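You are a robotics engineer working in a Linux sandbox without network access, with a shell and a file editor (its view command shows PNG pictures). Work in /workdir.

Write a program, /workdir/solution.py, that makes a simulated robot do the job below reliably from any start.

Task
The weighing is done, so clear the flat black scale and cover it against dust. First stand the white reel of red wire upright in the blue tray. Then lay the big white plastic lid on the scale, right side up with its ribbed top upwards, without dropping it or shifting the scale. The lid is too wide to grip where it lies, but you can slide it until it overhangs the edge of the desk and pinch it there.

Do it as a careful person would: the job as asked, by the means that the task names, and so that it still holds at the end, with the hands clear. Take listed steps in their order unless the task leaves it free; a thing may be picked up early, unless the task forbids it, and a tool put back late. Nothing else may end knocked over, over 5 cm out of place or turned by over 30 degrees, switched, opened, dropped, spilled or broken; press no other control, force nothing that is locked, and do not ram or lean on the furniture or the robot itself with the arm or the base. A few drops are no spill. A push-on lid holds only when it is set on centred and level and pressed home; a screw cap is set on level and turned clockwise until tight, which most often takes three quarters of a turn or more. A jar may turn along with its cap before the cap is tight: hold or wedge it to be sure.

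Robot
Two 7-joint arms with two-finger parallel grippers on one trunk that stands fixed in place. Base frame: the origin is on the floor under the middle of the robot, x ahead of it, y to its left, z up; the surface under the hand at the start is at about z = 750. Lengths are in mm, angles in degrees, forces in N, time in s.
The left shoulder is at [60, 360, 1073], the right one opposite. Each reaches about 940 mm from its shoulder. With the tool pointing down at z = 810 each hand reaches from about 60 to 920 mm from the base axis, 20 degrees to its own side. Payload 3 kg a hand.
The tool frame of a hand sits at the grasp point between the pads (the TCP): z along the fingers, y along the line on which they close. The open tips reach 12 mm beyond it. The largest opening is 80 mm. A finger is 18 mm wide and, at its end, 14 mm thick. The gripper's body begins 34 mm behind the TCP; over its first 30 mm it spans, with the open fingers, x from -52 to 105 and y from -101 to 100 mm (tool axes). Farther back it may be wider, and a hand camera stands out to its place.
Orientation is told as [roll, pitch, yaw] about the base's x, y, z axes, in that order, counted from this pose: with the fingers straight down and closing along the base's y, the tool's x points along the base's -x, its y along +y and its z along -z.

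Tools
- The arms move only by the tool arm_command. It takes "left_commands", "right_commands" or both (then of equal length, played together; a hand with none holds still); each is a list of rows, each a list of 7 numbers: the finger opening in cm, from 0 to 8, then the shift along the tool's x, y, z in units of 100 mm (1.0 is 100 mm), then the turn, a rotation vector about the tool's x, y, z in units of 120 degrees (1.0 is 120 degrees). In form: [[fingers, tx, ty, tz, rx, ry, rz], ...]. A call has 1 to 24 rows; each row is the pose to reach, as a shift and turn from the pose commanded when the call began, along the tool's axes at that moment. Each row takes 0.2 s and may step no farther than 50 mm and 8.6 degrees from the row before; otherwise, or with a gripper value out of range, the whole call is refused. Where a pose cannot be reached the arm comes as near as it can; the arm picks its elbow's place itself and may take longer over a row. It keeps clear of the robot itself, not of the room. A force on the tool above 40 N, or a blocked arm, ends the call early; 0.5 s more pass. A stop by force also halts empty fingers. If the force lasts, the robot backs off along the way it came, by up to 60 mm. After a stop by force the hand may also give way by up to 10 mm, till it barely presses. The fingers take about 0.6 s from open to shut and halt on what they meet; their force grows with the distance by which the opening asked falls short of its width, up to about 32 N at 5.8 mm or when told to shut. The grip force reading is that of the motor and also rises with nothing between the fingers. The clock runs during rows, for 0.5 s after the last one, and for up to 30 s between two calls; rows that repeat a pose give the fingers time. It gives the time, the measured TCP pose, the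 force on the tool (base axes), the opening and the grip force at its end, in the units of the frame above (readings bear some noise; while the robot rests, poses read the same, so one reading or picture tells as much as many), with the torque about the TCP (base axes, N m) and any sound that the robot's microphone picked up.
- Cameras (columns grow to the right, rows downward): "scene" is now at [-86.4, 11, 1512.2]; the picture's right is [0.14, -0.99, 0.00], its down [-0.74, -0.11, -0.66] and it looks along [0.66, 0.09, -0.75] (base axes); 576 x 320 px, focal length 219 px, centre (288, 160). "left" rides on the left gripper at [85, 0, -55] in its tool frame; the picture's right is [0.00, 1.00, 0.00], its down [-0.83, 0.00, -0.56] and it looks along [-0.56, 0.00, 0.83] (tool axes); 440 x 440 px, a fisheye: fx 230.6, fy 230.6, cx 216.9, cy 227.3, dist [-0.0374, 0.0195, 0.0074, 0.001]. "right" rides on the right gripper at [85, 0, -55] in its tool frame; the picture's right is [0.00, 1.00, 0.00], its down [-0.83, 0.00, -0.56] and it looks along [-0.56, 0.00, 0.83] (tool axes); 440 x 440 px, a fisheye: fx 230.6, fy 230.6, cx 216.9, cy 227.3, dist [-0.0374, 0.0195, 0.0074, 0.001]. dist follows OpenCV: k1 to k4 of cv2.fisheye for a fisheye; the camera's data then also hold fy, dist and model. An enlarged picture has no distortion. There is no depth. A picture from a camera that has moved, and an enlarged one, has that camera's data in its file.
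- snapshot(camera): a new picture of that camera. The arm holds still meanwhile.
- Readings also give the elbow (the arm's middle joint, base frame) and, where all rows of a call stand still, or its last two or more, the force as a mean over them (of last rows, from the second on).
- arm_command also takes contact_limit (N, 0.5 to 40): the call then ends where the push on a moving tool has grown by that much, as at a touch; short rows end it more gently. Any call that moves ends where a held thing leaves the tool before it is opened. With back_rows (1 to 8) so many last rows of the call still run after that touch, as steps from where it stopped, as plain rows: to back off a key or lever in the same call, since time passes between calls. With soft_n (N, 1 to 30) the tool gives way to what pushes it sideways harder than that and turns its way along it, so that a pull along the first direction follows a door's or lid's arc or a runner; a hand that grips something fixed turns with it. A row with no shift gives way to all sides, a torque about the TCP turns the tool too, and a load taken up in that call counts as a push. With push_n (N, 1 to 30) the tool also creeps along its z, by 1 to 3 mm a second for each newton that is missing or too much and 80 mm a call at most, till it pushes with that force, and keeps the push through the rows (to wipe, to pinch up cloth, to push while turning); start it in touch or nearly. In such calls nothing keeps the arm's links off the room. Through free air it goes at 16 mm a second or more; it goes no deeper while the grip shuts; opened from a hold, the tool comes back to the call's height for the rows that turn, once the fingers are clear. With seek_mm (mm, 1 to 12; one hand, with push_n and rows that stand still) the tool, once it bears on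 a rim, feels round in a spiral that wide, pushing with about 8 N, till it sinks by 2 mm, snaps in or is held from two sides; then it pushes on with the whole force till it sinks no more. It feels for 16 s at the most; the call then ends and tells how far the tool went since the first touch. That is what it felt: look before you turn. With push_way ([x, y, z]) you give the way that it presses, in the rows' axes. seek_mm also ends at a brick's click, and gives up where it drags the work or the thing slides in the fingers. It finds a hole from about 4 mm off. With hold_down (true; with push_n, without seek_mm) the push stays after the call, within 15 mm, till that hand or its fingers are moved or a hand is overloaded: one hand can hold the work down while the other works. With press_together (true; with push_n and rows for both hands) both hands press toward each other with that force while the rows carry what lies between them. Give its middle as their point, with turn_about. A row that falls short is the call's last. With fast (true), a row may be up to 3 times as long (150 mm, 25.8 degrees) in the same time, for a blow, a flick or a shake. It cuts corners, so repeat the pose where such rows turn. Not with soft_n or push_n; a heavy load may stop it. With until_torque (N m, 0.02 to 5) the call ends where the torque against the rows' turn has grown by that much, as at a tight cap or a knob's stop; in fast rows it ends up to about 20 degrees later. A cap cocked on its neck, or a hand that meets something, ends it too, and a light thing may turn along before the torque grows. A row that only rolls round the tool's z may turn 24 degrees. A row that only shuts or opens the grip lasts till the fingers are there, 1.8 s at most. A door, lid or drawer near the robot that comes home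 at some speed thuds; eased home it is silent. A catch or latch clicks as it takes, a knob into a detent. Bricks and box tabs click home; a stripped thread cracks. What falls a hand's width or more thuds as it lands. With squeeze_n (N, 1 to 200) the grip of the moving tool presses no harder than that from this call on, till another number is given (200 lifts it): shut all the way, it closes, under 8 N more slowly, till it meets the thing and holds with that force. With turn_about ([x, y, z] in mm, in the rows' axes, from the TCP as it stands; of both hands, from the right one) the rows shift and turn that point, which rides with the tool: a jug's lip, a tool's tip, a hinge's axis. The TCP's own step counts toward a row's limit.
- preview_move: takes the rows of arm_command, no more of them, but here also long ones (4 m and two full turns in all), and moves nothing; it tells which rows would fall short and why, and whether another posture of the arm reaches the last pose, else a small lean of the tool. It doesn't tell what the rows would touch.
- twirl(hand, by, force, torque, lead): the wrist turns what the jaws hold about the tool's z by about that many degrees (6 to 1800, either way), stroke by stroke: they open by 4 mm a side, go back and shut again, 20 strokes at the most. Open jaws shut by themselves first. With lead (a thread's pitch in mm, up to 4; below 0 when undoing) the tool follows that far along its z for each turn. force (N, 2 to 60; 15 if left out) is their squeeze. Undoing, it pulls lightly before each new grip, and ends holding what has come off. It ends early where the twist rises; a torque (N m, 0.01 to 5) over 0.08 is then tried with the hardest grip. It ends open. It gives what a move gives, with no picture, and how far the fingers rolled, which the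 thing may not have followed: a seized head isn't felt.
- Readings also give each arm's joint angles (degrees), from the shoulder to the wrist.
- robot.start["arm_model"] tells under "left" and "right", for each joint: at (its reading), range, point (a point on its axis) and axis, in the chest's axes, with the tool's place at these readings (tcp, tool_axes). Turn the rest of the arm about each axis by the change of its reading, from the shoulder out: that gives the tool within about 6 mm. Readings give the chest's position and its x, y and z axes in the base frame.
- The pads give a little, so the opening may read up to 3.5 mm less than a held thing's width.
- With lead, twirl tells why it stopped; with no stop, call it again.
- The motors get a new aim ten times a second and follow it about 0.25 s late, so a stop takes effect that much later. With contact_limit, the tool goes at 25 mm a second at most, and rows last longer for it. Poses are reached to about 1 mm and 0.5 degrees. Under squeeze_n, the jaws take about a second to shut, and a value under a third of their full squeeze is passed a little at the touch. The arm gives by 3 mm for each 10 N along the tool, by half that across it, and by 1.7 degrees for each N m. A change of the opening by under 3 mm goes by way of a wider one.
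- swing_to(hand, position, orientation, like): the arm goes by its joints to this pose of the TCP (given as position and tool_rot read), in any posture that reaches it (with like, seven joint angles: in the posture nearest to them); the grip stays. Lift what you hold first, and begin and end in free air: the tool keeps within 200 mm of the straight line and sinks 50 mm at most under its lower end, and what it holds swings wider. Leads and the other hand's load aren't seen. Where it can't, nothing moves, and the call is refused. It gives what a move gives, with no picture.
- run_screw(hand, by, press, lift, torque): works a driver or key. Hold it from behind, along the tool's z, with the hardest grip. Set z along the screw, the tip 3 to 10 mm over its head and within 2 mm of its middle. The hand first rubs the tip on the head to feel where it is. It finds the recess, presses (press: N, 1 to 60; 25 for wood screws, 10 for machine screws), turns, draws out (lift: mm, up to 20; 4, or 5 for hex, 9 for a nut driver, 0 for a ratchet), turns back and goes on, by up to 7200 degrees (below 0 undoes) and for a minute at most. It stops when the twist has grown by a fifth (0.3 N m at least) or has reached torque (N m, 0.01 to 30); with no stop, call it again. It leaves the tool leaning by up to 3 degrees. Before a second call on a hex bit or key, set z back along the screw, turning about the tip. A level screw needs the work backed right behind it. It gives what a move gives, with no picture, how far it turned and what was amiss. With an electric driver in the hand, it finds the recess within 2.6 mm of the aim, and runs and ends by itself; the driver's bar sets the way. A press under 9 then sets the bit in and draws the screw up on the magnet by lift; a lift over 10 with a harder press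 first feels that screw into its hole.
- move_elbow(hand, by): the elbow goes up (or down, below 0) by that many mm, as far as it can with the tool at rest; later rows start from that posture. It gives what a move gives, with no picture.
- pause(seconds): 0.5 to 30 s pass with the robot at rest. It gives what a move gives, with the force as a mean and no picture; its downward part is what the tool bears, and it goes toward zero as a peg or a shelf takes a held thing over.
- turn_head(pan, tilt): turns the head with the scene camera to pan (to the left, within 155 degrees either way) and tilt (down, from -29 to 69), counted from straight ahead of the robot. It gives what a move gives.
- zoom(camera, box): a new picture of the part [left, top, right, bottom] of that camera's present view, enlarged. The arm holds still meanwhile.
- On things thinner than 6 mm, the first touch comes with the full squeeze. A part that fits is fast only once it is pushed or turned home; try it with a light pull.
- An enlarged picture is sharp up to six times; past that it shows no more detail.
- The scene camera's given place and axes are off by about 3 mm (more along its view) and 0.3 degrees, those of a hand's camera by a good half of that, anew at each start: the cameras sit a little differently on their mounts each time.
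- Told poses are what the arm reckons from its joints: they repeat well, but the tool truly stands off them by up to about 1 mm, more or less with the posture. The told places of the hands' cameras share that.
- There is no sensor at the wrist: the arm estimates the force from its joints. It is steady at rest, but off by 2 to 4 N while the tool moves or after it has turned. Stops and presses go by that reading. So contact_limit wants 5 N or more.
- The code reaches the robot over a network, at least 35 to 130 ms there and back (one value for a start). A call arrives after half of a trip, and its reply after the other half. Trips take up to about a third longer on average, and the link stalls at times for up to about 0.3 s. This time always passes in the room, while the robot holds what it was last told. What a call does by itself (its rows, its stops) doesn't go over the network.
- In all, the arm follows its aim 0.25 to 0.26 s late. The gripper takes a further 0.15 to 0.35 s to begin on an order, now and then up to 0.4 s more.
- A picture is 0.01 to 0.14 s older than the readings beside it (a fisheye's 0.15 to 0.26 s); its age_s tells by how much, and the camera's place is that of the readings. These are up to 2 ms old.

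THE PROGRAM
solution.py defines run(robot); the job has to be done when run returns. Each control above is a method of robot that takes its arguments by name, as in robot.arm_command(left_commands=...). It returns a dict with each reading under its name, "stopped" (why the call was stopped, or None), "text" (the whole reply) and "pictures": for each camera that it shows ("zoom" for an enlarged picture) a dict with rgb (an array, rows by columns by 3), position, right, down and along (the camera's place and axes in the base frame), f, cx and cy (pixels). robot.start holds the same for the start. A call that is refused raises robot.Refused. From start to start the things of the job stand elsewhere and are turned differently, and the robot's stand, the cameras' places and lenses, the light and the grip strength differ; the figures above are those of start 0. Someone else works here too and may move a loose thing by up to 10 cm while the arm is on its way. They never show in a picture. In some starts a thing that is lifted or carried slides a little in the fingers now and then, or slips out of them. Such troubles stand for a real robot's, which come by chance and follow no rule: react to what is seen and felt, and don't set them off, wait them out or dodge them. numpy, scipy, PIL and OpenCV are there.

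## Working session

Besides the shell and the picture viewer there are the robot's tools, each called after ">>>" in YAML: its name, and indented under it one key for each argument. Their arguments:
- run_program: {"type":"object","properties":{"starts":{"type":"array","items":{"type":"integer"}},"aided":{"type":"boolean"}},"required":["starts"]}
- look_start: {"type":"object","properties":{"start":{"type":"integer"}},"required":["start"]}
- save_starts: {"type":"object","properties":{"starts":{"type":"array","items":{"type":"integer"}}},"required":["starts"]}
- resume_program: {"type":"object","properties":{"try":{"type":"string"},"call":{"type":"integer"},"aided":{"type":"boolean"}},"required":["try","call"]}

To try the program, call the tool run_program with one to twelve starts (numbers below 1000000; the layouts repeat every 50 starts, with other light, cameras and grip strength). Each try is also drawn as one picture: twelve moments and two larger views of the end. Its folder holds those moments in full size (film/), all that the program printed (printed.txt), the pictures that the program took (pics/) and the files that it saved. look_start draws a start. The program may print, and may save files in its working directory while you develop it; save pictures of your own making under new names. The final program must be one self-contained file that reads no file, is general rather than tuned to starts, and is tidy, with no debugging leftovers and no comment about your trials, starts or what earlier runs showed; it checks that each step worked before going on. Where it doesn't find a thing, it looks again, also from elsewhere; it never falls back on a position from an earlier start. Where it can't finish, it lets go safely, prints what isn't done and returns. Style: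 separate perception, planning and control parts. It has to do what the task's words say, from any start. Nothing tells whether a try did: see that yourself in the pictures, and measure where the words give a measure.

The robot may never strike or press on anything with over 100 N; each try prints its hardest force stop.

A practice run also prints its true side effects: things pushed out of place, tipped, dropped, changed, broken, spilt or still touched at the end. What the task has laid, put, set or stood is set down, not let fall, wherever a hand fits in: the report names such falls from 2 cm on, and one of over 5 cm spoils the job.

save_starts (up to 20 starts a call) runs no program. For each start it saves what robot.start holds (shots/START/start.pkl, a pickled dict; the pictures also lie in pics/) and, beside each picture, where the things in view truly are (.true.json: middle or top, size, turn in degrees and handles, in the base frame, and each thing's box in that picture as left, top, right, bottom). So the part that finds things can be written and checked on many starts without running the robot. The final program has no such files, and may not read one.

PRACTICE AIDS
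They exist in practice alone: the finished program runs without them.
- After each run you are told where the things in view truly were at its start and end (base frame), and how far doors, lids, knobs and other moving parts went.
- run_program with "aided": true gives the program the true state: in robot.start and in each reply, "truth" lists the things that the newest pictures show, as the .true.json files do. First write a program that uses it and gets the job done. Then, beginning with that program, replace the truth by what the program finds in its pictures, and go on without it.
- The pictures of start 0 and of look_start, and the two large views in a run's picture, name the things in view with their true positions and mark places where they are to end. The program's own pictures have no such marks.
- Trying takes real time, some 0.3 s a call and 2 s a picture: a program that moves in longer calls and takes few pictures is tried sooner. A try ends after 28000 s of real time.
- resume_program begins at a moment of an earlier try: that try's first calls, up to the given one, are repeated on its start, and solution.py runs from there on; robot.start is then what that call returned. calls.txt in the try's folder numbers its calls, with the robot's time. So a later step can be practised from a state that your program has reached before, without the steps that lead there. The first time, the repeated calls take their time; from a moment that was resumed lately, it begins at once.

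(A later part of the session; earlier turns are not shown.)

>>> run_program:
  starts: [154,151,155,153,161,172]
  aided: true

```text
start 154: the program ran to its end; ended at 244 s after 135 calls; force stops 0; side effects: none; picture: runs/044_start154/film.png
truly, at the start (base frame, mm): red wire reel middle [510.0, 152.0, 791.0], turned -90.0 degrees; blue board tray top [790.0, -100.0, 752.0], turned -90.0 degrees; box lid middle [479.0, -161.0, 762.0], turned -102.0 degrees; parts scale middle [510.0, 170.0, 759.0], turned 180.0 degrees; parts scale tare button middle [455.0, 256.0, 769.0], slid to -0.0 (shut 0.0, open 2.0); pliers middle [643.0, 418.0, 758.0], turned -84.0 degrees; bench supply current limit knob middle [846.0, 245.0, 812.0], turned to 135.0 degrees (shut 0.0, open 270.0); bench supply voltage knob middle [846.0, 196.0, 812.0], turned to 0.0 degrees (shut 0.0, open 270.0); cross screwdriver middle [795.0, 380.0, 765.0], turned -86.0 degrees; blue board tray middle [790.0, -100.0, 761.0], turned -90.0 degrees; kit tester function knob middle [871.0, 329.0, 808.0], turned to 0.0 degrees (shut 0.0, open 270.0); black supply lead middle [837.0, 122.0, 752.0]; bench supply middle [923.0, 220.0, 815.0], turned -90.0 degrees; red supply lead middle [844.0, 116.0, 752.0]; practice board middle [710.0, 560.0, 753.0], turned -82.0 degrees; kit tester middle [940.0, 380.0, 800.0], turned -90.0 degrees
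truly, at the end (base frame, mm): red wire reel middle [787.0, -97.0, 775.0], turned -118.0 degrees; blue board tray top [790.0, -100.0, 752.0], turned -90.0 degrees; box lid middle [508.0, 142.0, 764.0], turned -90.0 degrees; blue board tray middle [790.0, -100.0, 761.0], turned -90.0 degrees; pliers middle [643.0, 418.0, 758.0], turned -84.0 degrees; supply lead plug middle [720.0, 65.0, 753.0], turned -90.0 degrees; driver power lead middle [921.0, -108.0, 752.0]; number 4 gate lead middle [923.0, -110.0, 752.0]; number 2 gate lead middle [933.0, -109.0, 753.0]; number 3 gate lead middle [938.0, -104.0, 753.0]; number 1 gate lead middle [942.0, -100.0, 752.0]; 4A gate lead plug middle [947.0, -202.0, 753.0], turned -110.0 degrees; red plug middle [956.0, -63.0, 753.0], turned 122.0 degrees; green plug middle [891.0, -310.0, 753.0], turned -53.0 degrees; 2A gate lead plug middle [963.0, -178.0, 753.0], turned 52.0 degrees; driver board middle [940.0, -255.0, 760.0], turned 91.0 degrees
truly, parts that move: parts scale tare button slides from 0 (shut) to 2 (open) mm: -0 at the start, -0 to 0.1 on the way, 0.1 at the end; bench supply current limit knob turns from 0 (shut) to 270 (open) degrees: 135 at the start, 135 to 135 on the way, 135 at the end; bench supply voltage knob turns from 0 (shut) to 270 (open) degrees: 0 at the start, 0 to 0 on the way, 0 at the end; kit tester function knob turns from 0 (shut) to 270 (open) degrees: 0 at the start, 0 to 0 on the way, 0 at the end; bench supply power button slides from 0 (shut) to 2 (open) mm: -0 at the start, -0 to -0 on the way, -0 at the end
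Done: the reel stands in the tray and the lid covers the scale.
scale now [([510.0, 170.0, 759.0], 180.0)]

start 151: the program ran to its end; ended at 241 s after 138 calls; force stops 0; side effects: none; picture: runs/044_start151/film.png
truly, at the start (base frame, mm): red wire reel middle [510.0, 202.0, 791.0], turned -90.0 degrees; blue board tray top [790.0, -50.0, 752.0], turned -90.0 degrees; box lid middle [486.0, -180.0, 762.0], turned 76.0 degrees; parts scale middle [510.0, 220.0, 759.0], turned 180.0 degrees; parts scale tare button middle [455.0, 306.0, 769.0], slid to -0.0 (shut 0.0, open 2.0); pliers middle [643.0, 468.0, 758.0], turned -84.0 degrees; bench supply current limit knob middle [846.0, 295.0, 812.0], turned to 135.0 degrees (shut 0.0, open 270.0); bench supply voltage knob middle [846.0, 246.0, 812.0], turned to 0.0 degrees (shut 0.0, open 270.0); cross screwdriver middle [795.0, 430.0, 765.0], turned -86.0 degrees; blue board tray middle [790.0, -50.0, 761.0], turned -90.0 degrees
truly, at the end (base frame, mm): red wire reel middle [791.0, -52.0, 775.0], turned -119.0 degrees; blue board tray top [790.0, -50.0, 752.0], turned -90.0 degrees; box lid middle [508.0, 193.0, 764.0], turned 90.0 degrees; blue board tray middle [790.0, -50.0, 761.0], turned -90.0 degrees; pliers middle [643.0, 468.0, 758.0], turned -84.0 degrees; supply lead plug middle [720.0, 115.0, 753.0], turned -90.0 degrees; driver power lead middle [921.0, -58.0, 752.0]; number 4 gate lead middle [923.0, -60.0, 752.0]; number 2 gate lead middle [933.0, -59.0, 753.0]; number 3 gate lead middle [938.0, -54.0, 753.0]; number 1 gate lead middle [942.0, -50.0, 752.0]; 4A gate lead plug middle [947.0, -152.0, 753.0], turned -110.0 degrees; green plug middle [891.0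, -260.0, 753.0], turned -53.0 degrees; red plug middle [956.0, -13.0, 753.0], turned 122.0 degrees; driver board middle [940.0, -205.0, 760.0], turned 91.0 degrees; 2A gate lead plug middle [963.0, -128.0, 753.0], turned 52.0 degrees
truly, parts that move: parts scale tare button slides from 0 (shut) to 2 (open) mm: -0 at the start, -0 to 0.2 on the way, 0.2 at the end; bench supply current limit knob turns from 0 (shut) to 270 (open) degrees: 135 at the start, 135 to 135 on the way, 135 at the end; bench supply voltage knob turns from 0 (shut) to 270 (open) degrees: 0 at the start, 0 to 0 on the way, 0 at the end; bench supply power button slides from 0 (shut) to 2 (open) mm: -0 at the start, -0 to -0 on the way, -0 at the end; kit tester function knob turns from 0 (shut) to 270 (open) degrees: 0 at the start, 0 to 0 on the way, 0 at the end; pulse rate knob turns from 0 (shut) to 270 (open) degrees: 0 at the start, 0 to 0 on the way, 0 at the end
staged reel drop at 0.5
Setback: staged drop.
Done: the reel stands in the tray and the lid covers the scale.
scale now [([510.0, 220.0, 759.0], 180.0)]

start 155: the program ran to its end; ended at 292 s after 167 calls; force stops 0; side effects: none; picture: runs/044_start155/film.png
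truly, at the start (base frame, mm): red wire reel middle [560.0, 252.0, 791.0], turned -90.0 degrees; blue board tray top [840.0, 0.0, 752.0], turned -90.0 degrees; box lid middle [539.0, -115.0, 762.0], turned 73.0 degrees; parts scale middle [560.0, 270.0, 759.0], turned 180.0 degrees; parts scale tare button middle [505.0, 356.0, 769.0], slid to -0.0 (shut 0.0, open 2.0); pliers middle [693.0, 518.0, 758.0], turned -84.0 degrees; cross screwdriver middle [845.0, 480.0, 765.0], turned -86.0 degrees; bench supply current limit knob middle [896.0, 345.0, 812.0], turned to 135.0 degrees (shut 0.0, open 270.0); bench supply voltage knob middle [896.0, 296.0, 812.0], turned to 0.0 degrees (shut 0.0, open 270.0); practice board middle [760.0, 660.0, 753.0], turned -82.0 degrees; kit tester function knob middle [921.0, 429.0, 808.0], turned to 0.0 degrees (shut 0.0, open 270.0); blue board tray middle [840.0, 0.0, 761.0], turned -90.0 degrees
truly, at the end (base frame, mm): red wire reel middle [846.0, 1.0, 775.0], turned -116.0 degrees; blue board tray top [840.0, 0.0, 752.0], turned -90.0 degrees; box lid middle [561.0, 238.0, 764.0], turned 90.0 degrees; blue board tray middle [840.0, 0.0, 761.0], turned -90.0 degrees; pliers middle [693.0, 518.0, 758.0], turned -84.0 degrees; supply lead plug middle [770.0, 165.0, 753.0], turned -90.0 degrees; driver power lead middle [971.0, -8.0, 752.0]; number 4 gate lead middle [973.0, -10.0, 752.0]; number 2 gate lead middle [983.0, -9.0, 753.0]; number 3 gate lead middle [988.0, -4.0, 753.0]; number 1 gate lead middle [992.0, 0.0, 752.0]; 4A gate lead plug middle [997.0, -102.0, 753.0], turned -110.0 degrees; green plug middle [941.0, -210.0, 753.0], turned -53.0 degrees; red plug middle [1006.0, 37.0, 753.0], turned 122.0 degrees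; 2A gate lead plug middle [1013.0, -78.0, 753.0], turned 52.0 degrees; driver board middle [990.0, -155.0, 760.0], turned 91.0 degrees
truly, parts that move: parts scale tare button slides from 0 (shut) to 2 (open) mm: -0 at the start, -0 to 0.2 on the way, 0.2 at the end; bench supply current limit knob turns from 0 (shut) to 270 (open) degrees: 135 at the start, 135 to 135 on the way, 135 at the end; bench supply voltage knob turns from 0 (shut) to 270 (open) degrees: 0 at the start, 0 to 0 on the way, 0 at the end; kit tester function knob turns from 0 (shut) to 270 (open) degrees: 0 at the start, 0 to 0 on the way, 0 at the end; bench supply power button slides from 0 (shut) to 2 (open) mm: -0 at the start, -0 to -0 on the way, -0 at the end; pulse rate knob turns from 0 (shut) to 270 (open) degrees: 0 at the start, 0 to 0 on the way, 0 at the end
staged lid drop at 0.7
Setback: staged drop.
Done: the reel stands in the tray and the lid covers the scale.
scale now [([559.0, 270.0, 759.0], 180.0)]

start 153: the program ran to its end; ended at 298 s after 164 calls; force stops 0; side effects: none; picture: runs/044_start153/film.png
truly, at the start (base frame, mm): red wire reel middle [610.0, 202.0, 791.0], turned -90.0 degrees; blue board tray top [890.0, -50.0, 752.0], turned -90.0 degrees; box lid middle [607.0, -246.0, 762.0], turned -86.0 degrees; parts scale middle [610.0, 220.0, 759.0], turned 180.0 degrees; parts scale tare button middle [555.0, 306.0, 769.0], slid to -0.0 (shut 0.0, open 2.0); pliers middle [743.0, 468.0, 758.0], turned -84.0 degrees; blue board tray middle [890.0, -50.0, 761.0], turned -90.0 degrees; bench supply current limit knob middle [946.0, 295.0, 812.0], turned to 135.0 degrees (shut 0.0, open 270.0); bench supply voltage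 knob middle [946.0, 246.0, 812.0], turned to 0.0 degrees (shut 0.0, open 270.0); cross screwdriver middle [895.0, 430.0, 765.0], turned -86.0 degrees
truly, at the end (base frame, mm): red wire reel middle [891.0, -51.0, 775.0], turned -115.0 degrees; blue board tray top [890.0, -50.0, 752.0], turned -90.0 degrees; box lid middle [604.0, 196.0, 764.0], turned -90.0 degrees; blue board tray middle [890.0, -50.0, 761.0], turned -90.0 degrees; pliers middle [743.0, 468.0, 758.0], turned -84.0 degrees; supply lead plug middle [820.0, 115.0, 753.0], turned -90.0 degrees; driver power lead middle [1021.0, -58.0, 752.0]; number 4 gate lead middle [1023.0, -60.0, 752.0]; number 2 gate lead middle [1033.0, -59.0, 753.0]; number 3 gate lead middle [1038.0, -54.0, 753.0]; number 1 gate lead middle [1042.0, -50.0, 752.0]; 4A gate lead plug middle [1047.0, -153.0, 753.0], turned -110.0 degrees; red plug middle [1056.0, -13.0, 753.0], turned 122.0 degrees; green plug middle [991.0, -260.0, 753.0], turned -53.0 degrees; 2A gate lead plug middle [1063.0, -128.0, 753.0], turned 52.0 degrees; driver board middle [1040.0, -205.0, 760.0], turned 91.0 degrees
truly, parts that move: parts scale tare button slides from 0 (shut) to 2 (open) mm: -0 at the start, -0 to 0.1 on the way, 0.1 at the end; bench supply current limit knob turns from 0 (shut) to 270 (open) degrees: 135 at the start, 135 to 135 on the way, 135 at the end; bench supply voltage knob turns from 0 (shut) to 270 (open) degrees: 0 at the start, 0 to 0 on the way, 0 at the end; bench supply power button slides from 0 (shut) to 2 (open) mm: -0 at the start, -0 to -0 on the way, -0 at the end; kit tester function knob turns from 0 (shut) to 270 (open) degrees: 0 at the start, 0 to 0 on the way, 0 at the end; pulse rate knob turns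 from 0 (shut) to 270 (open) degrees: 0 at the start, 0 to 0 on the way, 0 at the end
! 71 grip<ease_open<lay_lid_down  right hand out of reach, approached as far as the arm can: row 1 (row 1: the arm can't take that pose from this posture; short by 0.0 mm and 4.0 degrees)
staged lid drop at 0.45
Setback: staged drop.
Done: the reel stands in the tray and the lid covers the scale.
scale now [([608.0, 220.0, 759.0], 179.0)]

start 161: the program ran to its end; ended at 241 s after 136 calls; force stops 0; side effects: none; picture: runs/044_start161/film.png
truly, at the start (base frame, mm): red wire reel middle [560.0, 202.0, 791.0], turned -90.0 degrees; blue board tray top [840.0, -50.0, 752.0], turned -90.0 degrees; box lid middle [592.0, -119.0, 762.0], turned -100.0 degrees; parts scale middle [560.0, 220.0, 759.0], turned 180.0 degrees; parts scale tare button middle [505.0, 306.0, 769.0], slid to -0.0 (shut 0.0, open 2.0); pliers middle [693.0, 468.0, 758.0], turned -84.0 degrees; bench supply current limit knob middle [896.0, 295.0, 812.0], turned to 135.0 degrees (shut 0.0, open 270.0); bench supply voltage knob middle [896.0, 246.0, 812.0], turned to 0.0 degrees (shut 0.0, open 270.0); cross screwdriver middle [845.0, 430.0, 765.0], turned -86.0 degrees; blue board tray middle [840.0, -50.0, 761.0], turned -90.0 degrees; kit tester function knob middle [921.0, 379.0, 808.0], turned to 0.0 degrees (shut 0.0, open 270.0); black supply lead middle [887.0, 172.0, 752.0]; bench supply middle [973.0, 270.0, 815.0], turned -90.0 degrees; red supply lead middle [894.0, 166.0, 752.0]; practice board middle [760.0, 610.0, 753.0], turned -82.0 degrees
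truly, at the end (base frame, mm): red wire reel middle [842.0, -48.0, 775.0], turned -117.0 degrees; blue board tray top [840.0, -50.0, 752.0], turned -90.0 degrees; box lid middle [558.0, 192.0, 764.0], turned -89.0 degrees; blue board tray middle [840.0, -50.0, 761.0], turned -90.0 degrees; pliers middle [693.0, 468.0, 758.0], turned -84.0 degrees; supply lead plug middle [770.0, 115.0, 753.0], turned -90.0 degrees; driver power lead middle [971.0, -58.0, 752.0]; number 4 gate lead middle [973.0, -60.0, 752.0]; number 2 gate lead middle [983.0, -59.0, 753.0]; number 3 gate lead middle [988.0, -54.0, 753.0]; number 1 gate lead middle [992.0, -50.0, 752.0]; 4A gate lead plug middle [997.0, -152.0, 753.0], turned -110.0 degrees; red plug middle [1006.0, -13.0, 753.0], turned 122.0 degrees; green plug middle [941.0, -260.0, 753.0], turned -53.0 degrees; 2A gate lead plug middle [1013.0, -128.0, 753.0], turned 52.0 degrees; driver board middle [990.0, -205.0, 760.0], turned 91.0 degrees
truly, parts that move: parts scale tare button slides from 0 (shut) to 2 (open) mm: -0 at the start, -0 to 0.1 on the way, 0.1 at the end; bench supply current limit knob turns from 0 (shut) to 270 (open) degrees: 135 at the start, 135 to 135 on the way, 135 at the end; bench supply voltage knob turns from 0 (shut) to 270 (open) degrees: 0 at the start, 0 to 0 on the way, 0 at the end; kit tester function knob turns from 0 (shut) to 270 (open) degrees: 0 at the start, 0 to 0 on the way, 0 at the end; bench supply power button slides from 0 (shut) to 2 (open) mm: -0 at the start, -0 to -0 on the way, -0 at the end
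Done: the reel stands in the tray and the lid covers the scale.
scale now [([560.0, 220.0, 759.0], 180.0)]

start 172: the program ran to its end; ended at 258 s after 149 calls; force stops 0; side effects: none; picture: runs/044_start172/film.png
truly, at the start (base frame, mm): red wire reel middle [560.0, 152.0, 791.0], turned -90.0 degrees; blue board tray top [840.0, -100.0, 752.0], turned -90.0 degrees; box lid middle [508.0, -289.0, 761.0], turned 89.0 degrees; parts scale middle [560.0, 170.0, 759.0], turned 180.0 degrees; parts scale tare button middle [505.0, 256.0, 769.0], slid to -0.0 (shut 0.0, open 2.0); pliers middle [693.0, 418.0, 758.0], turned -84.0 degrees; bench supply current limit knob middle [896.0, 245.0, 812.0], turned to 135.0 degrees (shut 0.0, open 270.0); blue board tray middle [840.0, -100.0, 761.0], turned -90.0 degrees; bench supply voltage knob middle [896.0, 196.0, 812.0], turned to 0.0 degrees (shut 0.0, open 270.0); cross screwdriver middle [845.0, 380.0, 765.0], turned -86.0 degrees; kit tester function knob middle [921.0, 329.0, 808.0], turned to 0.0 degrees (shut 0.0, open 270.0)
truly, at the end (base frame, mm): red wire reel middle [842.0, -103.0, 775.0], turned -118.0 degrees; blue board tray top [840.0, -100.0, 752.0], turned -90.0 degrees; box lid middle [558.0, 142.0, 764.0], turned 90.0 degrees; blue board tray middle [840.0, -100.0, 761.0], turned -90.0 degrees; pliers middle [693.0, 418.0, 758.0], turned -84.0 degrees; supply lead plug middle [770.0, 65.0, 753.0], turned -90.0 degrees; driver power lead middle [971.0, -108.0, 752.0]; number 4 gate lead middle [973.0, -110.0, 752.0]; number 2 gate lead middle [983.0, -109.0, 753.0]; number 3 gate lead middle [988.0, -104.0, 753.0]; number 1 gate lead middle [992.0,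 -100.0, 752.0]; 4A gate lead plug middle [997.0, -202.0, 753.0], turned -110.0 degrees; red plug middle [1006.0, -63.0, 753.0], turned 122.0 degrees; green plug middle [941.0, -310.0, 753.0], turned -53.0 degrees; 2A gate lead plug middle [1013.0, -178.0, 753.0], turned 52.0 degrees; driver board middle [990.0, -255.0, 760.0], turned 91.0 degrees
truly, parts that move: parts scale tare button slides from 0 (shut) to 2 (open) mm: -0 at the start, -0 to 0.1 on the way, 0.1 at the end; bench supply current limit knob turns from 0 (shut) to 270 (open) degrees: 135 at the start, 135 to 135 on the way, 135 at the end; bench supply voltage knob turns from 0 (shut) to 270 (open) degrees: 0 at the start, 0 to 0 on the way, 0 at the end; kit tester function knob turns from 0 (shut) to 270 (open) degrees: 0 at the start, 0 to 0 on the way, 0 at the end; bench supply power button slides from 0 (shut) to 2 (open) mm: -0 at the start, -0 to -0 on the way, -0 at the end; pulse rate knob turns from 0 (shut) to 270 (open) degrees: 0 at the start, 0 to 0 on the way, 0 at the end
Done: the reel stands in the tray and the lid covers the scale.
scale now [([560.0, 170.0, 759.0], 180.0)]
```

```bash
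cd /workdir; ls; cat dev/build.sh; wc -l src/*.py; ls runs | tail -12
```

```text
dev
pics
runs
shots
solution.py
src
start0
#!/bin/sh
cd /workdir
cat src/a_head.py src/b_perception.py src/c_planning.py src/d_control.py src/e_job.py > solution.py
[ "$1" = final ] || cat src/z_dev.py >> solution.py
python -c "import ast;ast.parse(open('solution.py').read())"
   94 src/a_head.py
  337 src/b_perception.py
  324 src/c_planning.py
  119 src/d_control.py
  437 src/e_job.py
   50 src/z_dev.py
 1361 total
043_start151
043_start152
043_start153
043_start154
043_start155
043_start156
044_start151
044_start153
044_start154
044_start155
044_start161
044_start172
```

```bash
cd /workdir; cat src/a_head.py src/b_perception.py
```

```text
"""Stand the wire reel in the blue tray, then cover the scale with the big lid.

Lengths are in mm and angles in degrees, in the robot's base frame.
"""
from dataclasses import dataclass
from functools import cache
from itertools import product, takewhile
from typing import Callable

import cv2
import numpy as np
from scipy.spatial.transform import Rotation

DESK_Z = 750.0
UP = np.array([0.0, 0.0, 1.0])


# =============================================================================
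# Geometry
# =============================================================================

def about_z(degrees):
    return Rotation.from_euler("z", degrees, degrees=True).as_matrix()


def heading(degrees):
    """The level unit vector at this angle from the base's x."""
    return about_z(degrees)[:, 0]


def bearing(vector):
    return float(np.degrees(np.arctan2(vector[1], vector[0])))


def wrap(angle, period):
    return (angle + period / 2) % period - period / 2


def level_distance(a, b):
    return float(np.linalg.norm(np.subtract(a[:2], b[:2])))


@dataclass(frozen=True)
class Pose:
    """A hand's TCP, or the middle of a thing's foot with x along its length."""
    position: np.ndarray
    rotation: np.ndarray

    @staticmethod
    def level(x, y, z, yaw=0.0):
        return Pose(np.array([x, y, z], float), about_z(yaw))

    @property
    def yaw(self):
        return bearing(self.rotation[:, 0])

    @property
    def tilt(self):
        return float(np.degrees(np.arccos(np.clip(self.rotation[2, 2], -1, 1))))

    def flat(self):
        """The same place and yaw, lying level on the desk."""
        return Pose.level(*self.position[:2], DESK_Z, self.yaw)

    def to_base(self, points):
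        return np.asarray(points, float) @ self.rotation.T + self.position

    def to_local(self, points):
        return (np.asarray(points, float) - self.position) @ self.rotation

    def shifted(self, by):
        return Pose(self.position + by, self.rotation)

    def at_height(self, z):
        return self.shifted(UP * (z - self.position[2]))

    def turned(self, rotation, pivot):
        return Pose(pivot + rotation @ (self.position - pivot), rotation @ self.rotation)

    def carried(self, start, end):
        """Where this pose goes when it rides on a frame that moves from start to end."""
        return Pose(end.to_base(start.to_local(self.position)),
                    end.rotation @ start.rotation.T @ self.rotation)

    def turn_to(self, other):
        """The rotation vector from this pose to the other, in this pose's axes."""
        return Rotation.from_matrix(self.rotation.T @ other.rotation).as_rotvec(degrees=True)

    def towards(self, other, share):
        turn = Rotation.from_rotvec(self.turn_to(other) * share, degrees=True).as_matrix()
        return Pose(self.position + (other.position - self.position) * share,
                    self.rotation @ turn)


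# =============================================================================
# Perception
# =============================================================================

WOOD_COLOUR = np.array([0.62, 0.43, 0.30], np.float32)  # where the lid's white is 1
HAND_CAMERA_PLACE = np.array([85.0, 0.0, -55.0])        # in the tool frame
HAND_CAMERA_AXES = np.array([[0.0, 1.0, 0.0], [-0.83, 0.0, -0.56], [-0.56, 0.0, 0.83]])


def whiteness(rgb):
    return 2 * rgb.min(axis=-1) - rgb.max(axis=-1)


def blueness(rgb):
    return np.minimum(rgb[..., 2] - rgb[..., 0], 0.25)


def greyness(rgb):
    """High on the glossy black scale, in its highlight too; low on wood, in shadow too."""
    return 3 * (rgb[..., 2] - rgb[..., 0]) / (rgb[..., 2] + rgb[..., 0] + 0.2)


def greenness(rgb):
    return 2 * rgb[..., 1] - rgb[..., 0] - rgb[..., 2]


def brownness(rgb):
    return (rgb[..., 0] - rgb[..., 1]) / (rgb[..., 0] + 0.1) * 2


# How readily a fit shifts a thing along x, y and z, and turns it about them.
SLIDING = (30, 30, 0, 0, 0, 30)
LEVEL = (30, 30, 1, 0, 0, 30)
UPRIGHT = (30, 30, 10, 0, 0, 0)
LOOSE = (30, 30, 10, 10, 10, 30)
CORNER_SIGNS = np.array([[1, 1, 0], [-1, 1, 0], [-1, -1, 0], [1, -1, 0]])
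LEAST_FALL = 0.06  # the least step of a picture measure that counts as an edge


@dataclass(frozen=True)
class Shape:
    """A thing whose plan is a rectangle with round corners."""
    name: str
    length: float
    width: float
    corner: float
    wall: tuple           # (inset, height) of the lower and the upper edge, as they show
    feature: Callable     # a picture measure that is higher on the thing than around it
    slack: tuple
    least_support: float  # the share of its outline that must show as an edge
    fuzz: float = 2.0     # how far off the outline that edge may lie

    @property
    def height(self):
        return self.wall[-1][1]

    @property
    def core(self):
        """From the plan's middle to the centre of its first corner's arc."""
        return np.array([self.length / 2 - self.corner, self.width / 2 - self.corner, 0.0])

    def rim(self, pose, height=0.0):
        """Points round the thing at this height above its foot."""
        return pose.to_base(self.outline()[0] + height * UP)

    @cache
    def outline(self, spacing=4.0):
        """Points round the plan and their outward normals, in the thing's own frame."""
        corners = self.core * CORNER_SIGNS
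        arc_count = max(2, int(np.pi / 2 * self.corner / spacing))
        points, normals = [], []
        for i, centre in enumerate(corners):
            for k in range(arc_count):
                normals.append(heading(90 * (i + (k + 0.5) / arc_count)))
                points.append(centre + self.corner * normals[-1])
            side = corners[(i + 1) % 4] - centre
            count = int(np.linalg.norm(side) / spacing)
            for k in range(count):
                normals.append(heading(90 * (i + 1)))
                points.append(centre + side * (k + 0.5) / count + self.corner * normals[-1])
        return np.array(points), np.array(normals)

    def silhouette(self, pose, eye):
        """The points of the wall that bound the thing as seen from eye, and their normals."""
        points, normals = self.outline(min(4.0, self.width / 30))
        rings = np.array([points - inset * normals + z * UP for inset, z in self.wall])
        sight = rings - pose.to_local(eye)
        outward = (sight * normals).sum(axis=-1) / np.maximum(-sight[..., 2], 1.0)
        chosen = rings[outward.argmax(axis=0), np.arange(len(points))]
        return pose.to_base(chosen), normals @ pose.rotation.T

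    def distance(self, pose, points):
        """How far points lie outside the plan; below 0 inside it."""
        over = (np.abs(pose.to_local(points)) - self.core)[..., :2]
        outside = np.linalg.norm(np.maximum(over, 0), axis=-1)
        return outside + np.minimum(over.max(axis=-1), 0) - self.corner

    def extent(self, pose, direction):
        """How far the plan reaches from its middle along a level direction."""
        return float(np.abs(direction @ pose.rotation) @ self.core + self.corner)


LID = Shape("lid", 360, 300, 50, ((0, 2), (0, 22)), whiteness, LOOSE, 0.8)
SCALE = Shape("scale", 220, 170, 20, ((2.4, 4), (2.4, 18)), greyness, LEVEL, 0.7, fuzz=4.5)
TRAY = Shape("tray", 150, 110, 2, ((0, 0), (0, 22)), blueness, LEVEL, 0.8)
REEL = Shape("reel", 66, 66, 33, ((-0.3, 46),), whiteness, UPRIGHT, 0.7)


class View:
    """One picture, with its colours referred to the desk's wood."""

    def __init__(self, picture, opening=None):
        self.picture = picture
        self.opening = opening  # of the fingers in front of a hand camera
        self.eye = np.array(picture["position"], float)
        self.axes = np.array([picture[name] for name in ("right", "down", "along")], float)
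        self.rgb = self._balanced(np.asarray(picture["rgb"], np.float32))
        self._hidden = np.zeros(self.rgb.shape[:2], np.uint8)
        self._features = {}

    @staticmethod
    def _balanced(rgb):
        rgb = cv2.GaussianBlur(rgb, (0, 0), 0.7)
        red, green, blue = np.moveaxis(rgb, -1, 0)
        wood = (red > 1.2 * green) & (red < 2.2 * green) & (green > 1.1 * blue) & (red > 40)
        if wood.mean() < 0.02:
            return rgb / np.percentile(rgb, 95)
        return rgb * (WOOD_COLOUR / np.median(rgb[wood], axis=0))

    def _rays(self, points):
        return (points - self.eye) @ self.axes.T

    def pixels(self, points):
        picture = self.picture
        x, y, z = np.moveaxis(self._rays(points), -1, 0)
        if picture.get("model") == "fisheye":
            radius = np.hypot(x, y) + 1e-9
            angle = np.arctan2(radius, z)
            bend = sum(k * angle ** (2 * i + 2) for i, k in enumerate(picture["dist"]))
            scale = angle * (1 + bend) / radius
        else:
            scale = 1 / np.maximum(z, 1e-3)
        return np.stack([picture["f"] * x * scale + picture["cx"],
                         picture.get("fy", picture["f"]) * y * scale + picture["cy"]], axis=-1)

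    def without(self, shape, pose):
        """Leaves out the part of the picture that a known thing takes up."""
        rims = np.vstack([shape.rim(pose), shape.rim(pose, shape.height)])
        hull = cv2.convexHull(self.pixels(rims).astype(np.int32))
        cv2.fillConvexPoly(self._hidden, hull, 1)
        cv2.polylines(self._hidden, [hull], True, 1, thickness=8)
        return self

    def sees(self, points):
        """Which points fall in the picture and are not behind the camera's own hand."""
        u, v = np.moveaxis(self.pixels(points).astype(int), -1, 0)
        rows, columns = self.rgb.shape[:2]
        seen = (u > 2) & (u < columns - 2) & (v > 2) & (v < rows - 2)
        seen &= self._hidden[v * seen, u * seen] == 0
        if self.opening is None:
            return seen
        rays = self._rays(points)
        seen &= rays[..., 2] > np.cos(np.radians(61)) * np.linalg.norm(rays, axis=-1)
        in_tool = rays @ HAND_CAMERA_AXES
        to_fingers = (10 - HAND_CAMERA_PLACE[0]) / np.minimum(in_tool[..., 0], -1e-6)
        across = np.abs(in_tool[..., 1] * to_fingers)
        ahead = HAND_CAMERA_PLACE[2] + in_tool[..., 2] * to_fingers
        gap = self.opening / 2
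        finger = (ahead < 18) & (across > gap - 8) & (across < gap + 45) & (to_fingers < 1)
        return seen & ~finger & (ahead > -22)

    def sample(self, feature, points):
        """A picture measure at a two-dimensional array of points."""
        if feature not in self._features:
            self._features[feature] = feature(self.rgb).astype(np.float32)
        uv = (self.pixels(points) - 0.5).astype(np.float32)
        return cv2.remap(self._features[feature], uv[..., 0], uv[..., 1], cv2.INTER_LINEAR,
                         borderMode=cv2.BORDER_REPLICATE)

    def edges(self, feature, points, normals, reach):
        """Where the measure falls most steeply along each normal, within reach of its point.

        Gives the offsets, the falls, a pixel's size there and which points are in sight.
        """
        tangents = np.cross(UP, normals)
        here = self.pixels(points)
        out, along = self.pixels(points + normals) - here, self.pixels(points + tangents) - here
        area = np.abs(out[:, 0] * along[:, 1] - out[:, 1] * along[:, 0])
        pixel = np.linalg.norm(along, axis=1) / np.maximum(area, 1e-3)
        span = np.maximum(reach, 2.5 * pixel)
        offsets = np.linspace(-1, 1, 41) * span[:, None]

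        def line(shift):
            return points[:, None] + (offsets + shift[:, None])[..., None] * normals[:, None]

        inner, outer = line(-1.2 * pixel), line(1.2 * pixel)
        fall = self.sample(feature, inner) - self.sample(feature, outer)
        peak = offsets[np.arange(len(points)), fall.argmax(axis=1)]
        strongest = fall.max(axis=1)
        near = np.abs(offsets - peak[:, None]) <= np.maximum(2 * pixel, span / 15)[:, None]
        weights = np.maximum(fall - 0.6 * strongest[:, None], 0) * near + 1e-9
        seen = self.sees(inner[:, 0]) & self.sees(points) & self.sees(outer[:, -1])
        return (offsets * weights).sum(axis=1) / weights.sum(axis=1), strongest, pixel, seen


@dataclass(frozen=True)
class Sighting:
    pose: Pose
    seen: float     # the share of the outline that is in sight
    support: float  # the share of that which lies on an edge of the picture
    spread: float   # how far, for each pixel of error, the pose could be off


def robust_solve(rows, targets, weights, scale):
    """Damped least squares that gives up on rows which miss by much more than scale."""
    solution = np.zeros(rows.shape[1])
    for loosening in (4, 2, 1, 1, 1):
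        kept = weights / (1 + ((targets - rows @ solution) / (scale * loosening)) ** 2) ** 2
        normal = rows.T @ (rows * kept[:, None]) + np.eye(rows.shape[1])
        solution = np.linalg.solve(normal, rows.T @ (kept * targets))
    return solution, np.linalg.inv(normal)


def fit_outline(views, shape, pose, slack=None):
    """Moves a guessed pose until the shape's silhouette lies on the pictures' edges."""
    lever, slack = shape.length / 2, np.array(slack or shape.slack, float)
    for reach in np.maximum((14, 14, 10, 7, 5, 3, 3), 1.5 * shape.fuzz):
        parts = []
        for view in views:
            points, normals = shape.silhouette(pose, view.eye)
            across = np.cross(points - view.eye, np.cross(pose.rotation[:, 2], normals))
            across /= (across * normals).sum(axis=1, keepdims=True)
            rows = np.hstack([across, np.cross(points - pose.position, across) / lever]) * slack
            parts.append((rows, *view.edges(shape.feature, points, normals, reach)))
        rows, offset, fall, pixel, seen = (np.concatenate(part) for part in zip(*parts))
        usable = seen & (fall > LEAST_FALL)
        noise = np.maximum(pixel, 0.8)
        weights = usable * np.clip(fall / (3 * LEAST_FALL), 0, 1) / noise ** 2
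        scatter = np.maximum(noise, max(reach / 4, shape.fuzz - 1.5))
        solution, variance = robust_solve(rows, offset, weights, scatter)
        step = np.clip(solution * slack, -2 * reach, 2 * reach)
        turn = Rotation.from_rotvec(step[3:] / lever).as_matrix()
        pose = pose.turned(turn, pose.position).shifted(step[:3])
    on_edge = usable & (np.abs(offset - rows @ solution) < np.maximum(1.2 * pixel, shape.fuzz))
    return Sighting(pose, float(seen.reshape(len(views), -1).any(axis=0).mean()),
                    float(on_edge.sum() / max(seen.sum(), 1)),
                    float((np.sqrt(np.diag(variance)) * slack)[[0, 1, 5]].max()))


def candidates(view, shape, foot_z, middle, radius, count=4):
    """Level poses near middle at which the shape's outline matches the picture best."""
    cell = 2.0 if shape.length < 100 else 4.0
    half = int((shape.length + shape.width) / 2.6 / cell) + 2
    steps = np.arange(-half - int(radius / cell), half + int(radius / cell) + 1) * cell
    x, y = np.meshgrid(middle[0] + steps, middle[1] + steps, indexing="ij")
    plane = np.stack([x, y, np.full_like(x, foot_z + np.mean([z for _, z in shape.wall]))], -1)
    seen = cv2.erode(view.sees(plane).astype(np.float32), np.ones((5, 5)))
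    slopes = np.array(np.gradient(cv2.GaussianBlur(view.sample(shape.feature, plane), (0, 0), 1.3)))
    slopes *= seen / (np.linalg.norm(slopes, axis=0) + 0.03)

    points, normals = shape.outline(cell)
    yaws = [0.0] if shape.length == 2 * shape.corner else np.arange(0, 180, 600 / shape.length)
    best, best_yaw = np.full(x.shape, -1.0), np.zeros(x.shape)
    for yaw in yaws:
        turn = about_z(yaw)
        i, j = (np.rint(points @ turn.T / cell).astype(int)[:, :2] + half).T
        score = np.zeros(x.shape, np.float32)
        for axis in (0, 1):
            template = np.zeros((2 * half + 1, 2 * half + 1), np.float32)
            np.add.at(template, (i, j), -(normals @ turn.T)[:, axis] / len(points))
            score += cv2.filter2D(slopes[axis], -1, template, borderType=cv2.BORDER_CONSTANT)
        best_yaw[score > best] = yaw
        best = np.maximum(best, score)

    best[np.hypot(x - middle[0], y - middle[1]) > radius] = -1
    found = []
    for _ in range(count):
        at = np.unravel_index(best.argmax(), best.shape)
        found.append(Pose.level(x[at], y[at], foot_z, best_yaw[at]))
        best[np.hypot(x - x[at], y - y[at]) < shape.width / 8] = -1
    return found


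def has_hub(view, reel):
    """Whether a white disc has the reel's dark hole in its middle."""
    circle = np.array([heading(angle) for angle in range(0, 360, 30)])
    rings = reel.to_base(np.array([2.5 * circle, 12 * circle]) + REEL.height * UP)
    hole, flange = np.median(view.sample(whiteness, rings), axis=1)
    return flange - hole > 0.12


def convincing(view, shape, sighting, least_seen):
    return (sighting.support >= shape.least_support and sighting.seen >= least_seen
            and sighting.spread < 3 and sighting.pose.tilt < 20
            and (shape is not REEL or has_hub(view, sighting.pose)))


def locate(view, shape, guess, radius, least_seen=0.6):
    """The pose of a thing within radius of a guessed pose, or None."""
    fit = fit_outline([view], shape, guess)
    if convincing(view, shape, fit, least_seen) and fit.support > 0.9:
        return fit.pose
    poses = candidates(view, shape, guess.position[2], guess.position, radius)
    fits = [fit] + [fit_outline([view], shape, pose) for pose in poses]
    fits = [fit for fit in fits if convincing(view, shape, fit, least_seen)
            and abs(fit.pose.position[2] - guess.position[2]) < 30]
    return max(fits, key=lambda fit: fit.support ** 2 * fit.seen).pose if fits else None


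def facing_display(view, scale):
    """The scale's pose with x towards the end that has the display and the tare button."""
    patch = np.array([[[x, y, SCALE.height] for y in range(-26, 27, 4)] for x in range(77, 97, 3)])
    other = scale.turned(about_z(180), scale.position)
    return max(scale, other, key=lambda pose: view.sample(greenness, pose.to_base(patch)).mean())


def locate_desk_edge(view, scale):
    """A pose on the desk's front edge before the scale, x pointing into the desk, or None."""
    ahead = np.arange(-420.0, -SCALE.extent(scale, heading(0)) - 10, 3.0)
    aside = np.arange(-380.0, 260.0, 4.0)
    x, y = np.meshgrid(scale.position[0] + ahead, scale.position[1] + aside, indexing="ij")
    plane = np.stack([x, y, np.full_like(x, DESK_Z)], axis=-1)
    brown, seen = view.sample(brownness, plane), view.sees(plane)
    rise = np.clip(brown[4:] - brown[:-4], -0.25, 0.25) * (seen[4:] & seen[:-4])
    edge = Pose.level(x[rise.sum(axis=1).argmax() + 2, 0], scale.position[1], DESK_Z)
    for reach in (25, 14, 7, 4):
        points = edge.to_base(aside[:, None] * heading(90))
        normals = np.tile(-edge.rotation[:, 0], (len(points), 1))
        offset, fall, pixel, seen = view.edges(brownness, points, normals, reach)
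        rows = np.stack([-np.ones_like(aside), np.radians(aside)], axis=1)
        usable = seen & (fall > LEAST_FALL)
        (shift, turn), _ = robust_solve(rows, offset, 10.0 * usable, max(reach / 4, 1.5))
        edge = Pose.level(*edge.to_base([shift, 0, 0]), edge.yaw + turn)
    on_edge = usable & (np.abs(offset - rows @ [shift, turn]) < np.maximum(pixel, 2.0))
    return edge if on_edge.sum() > max(40, 0.6 * seen.sum()) else None
```

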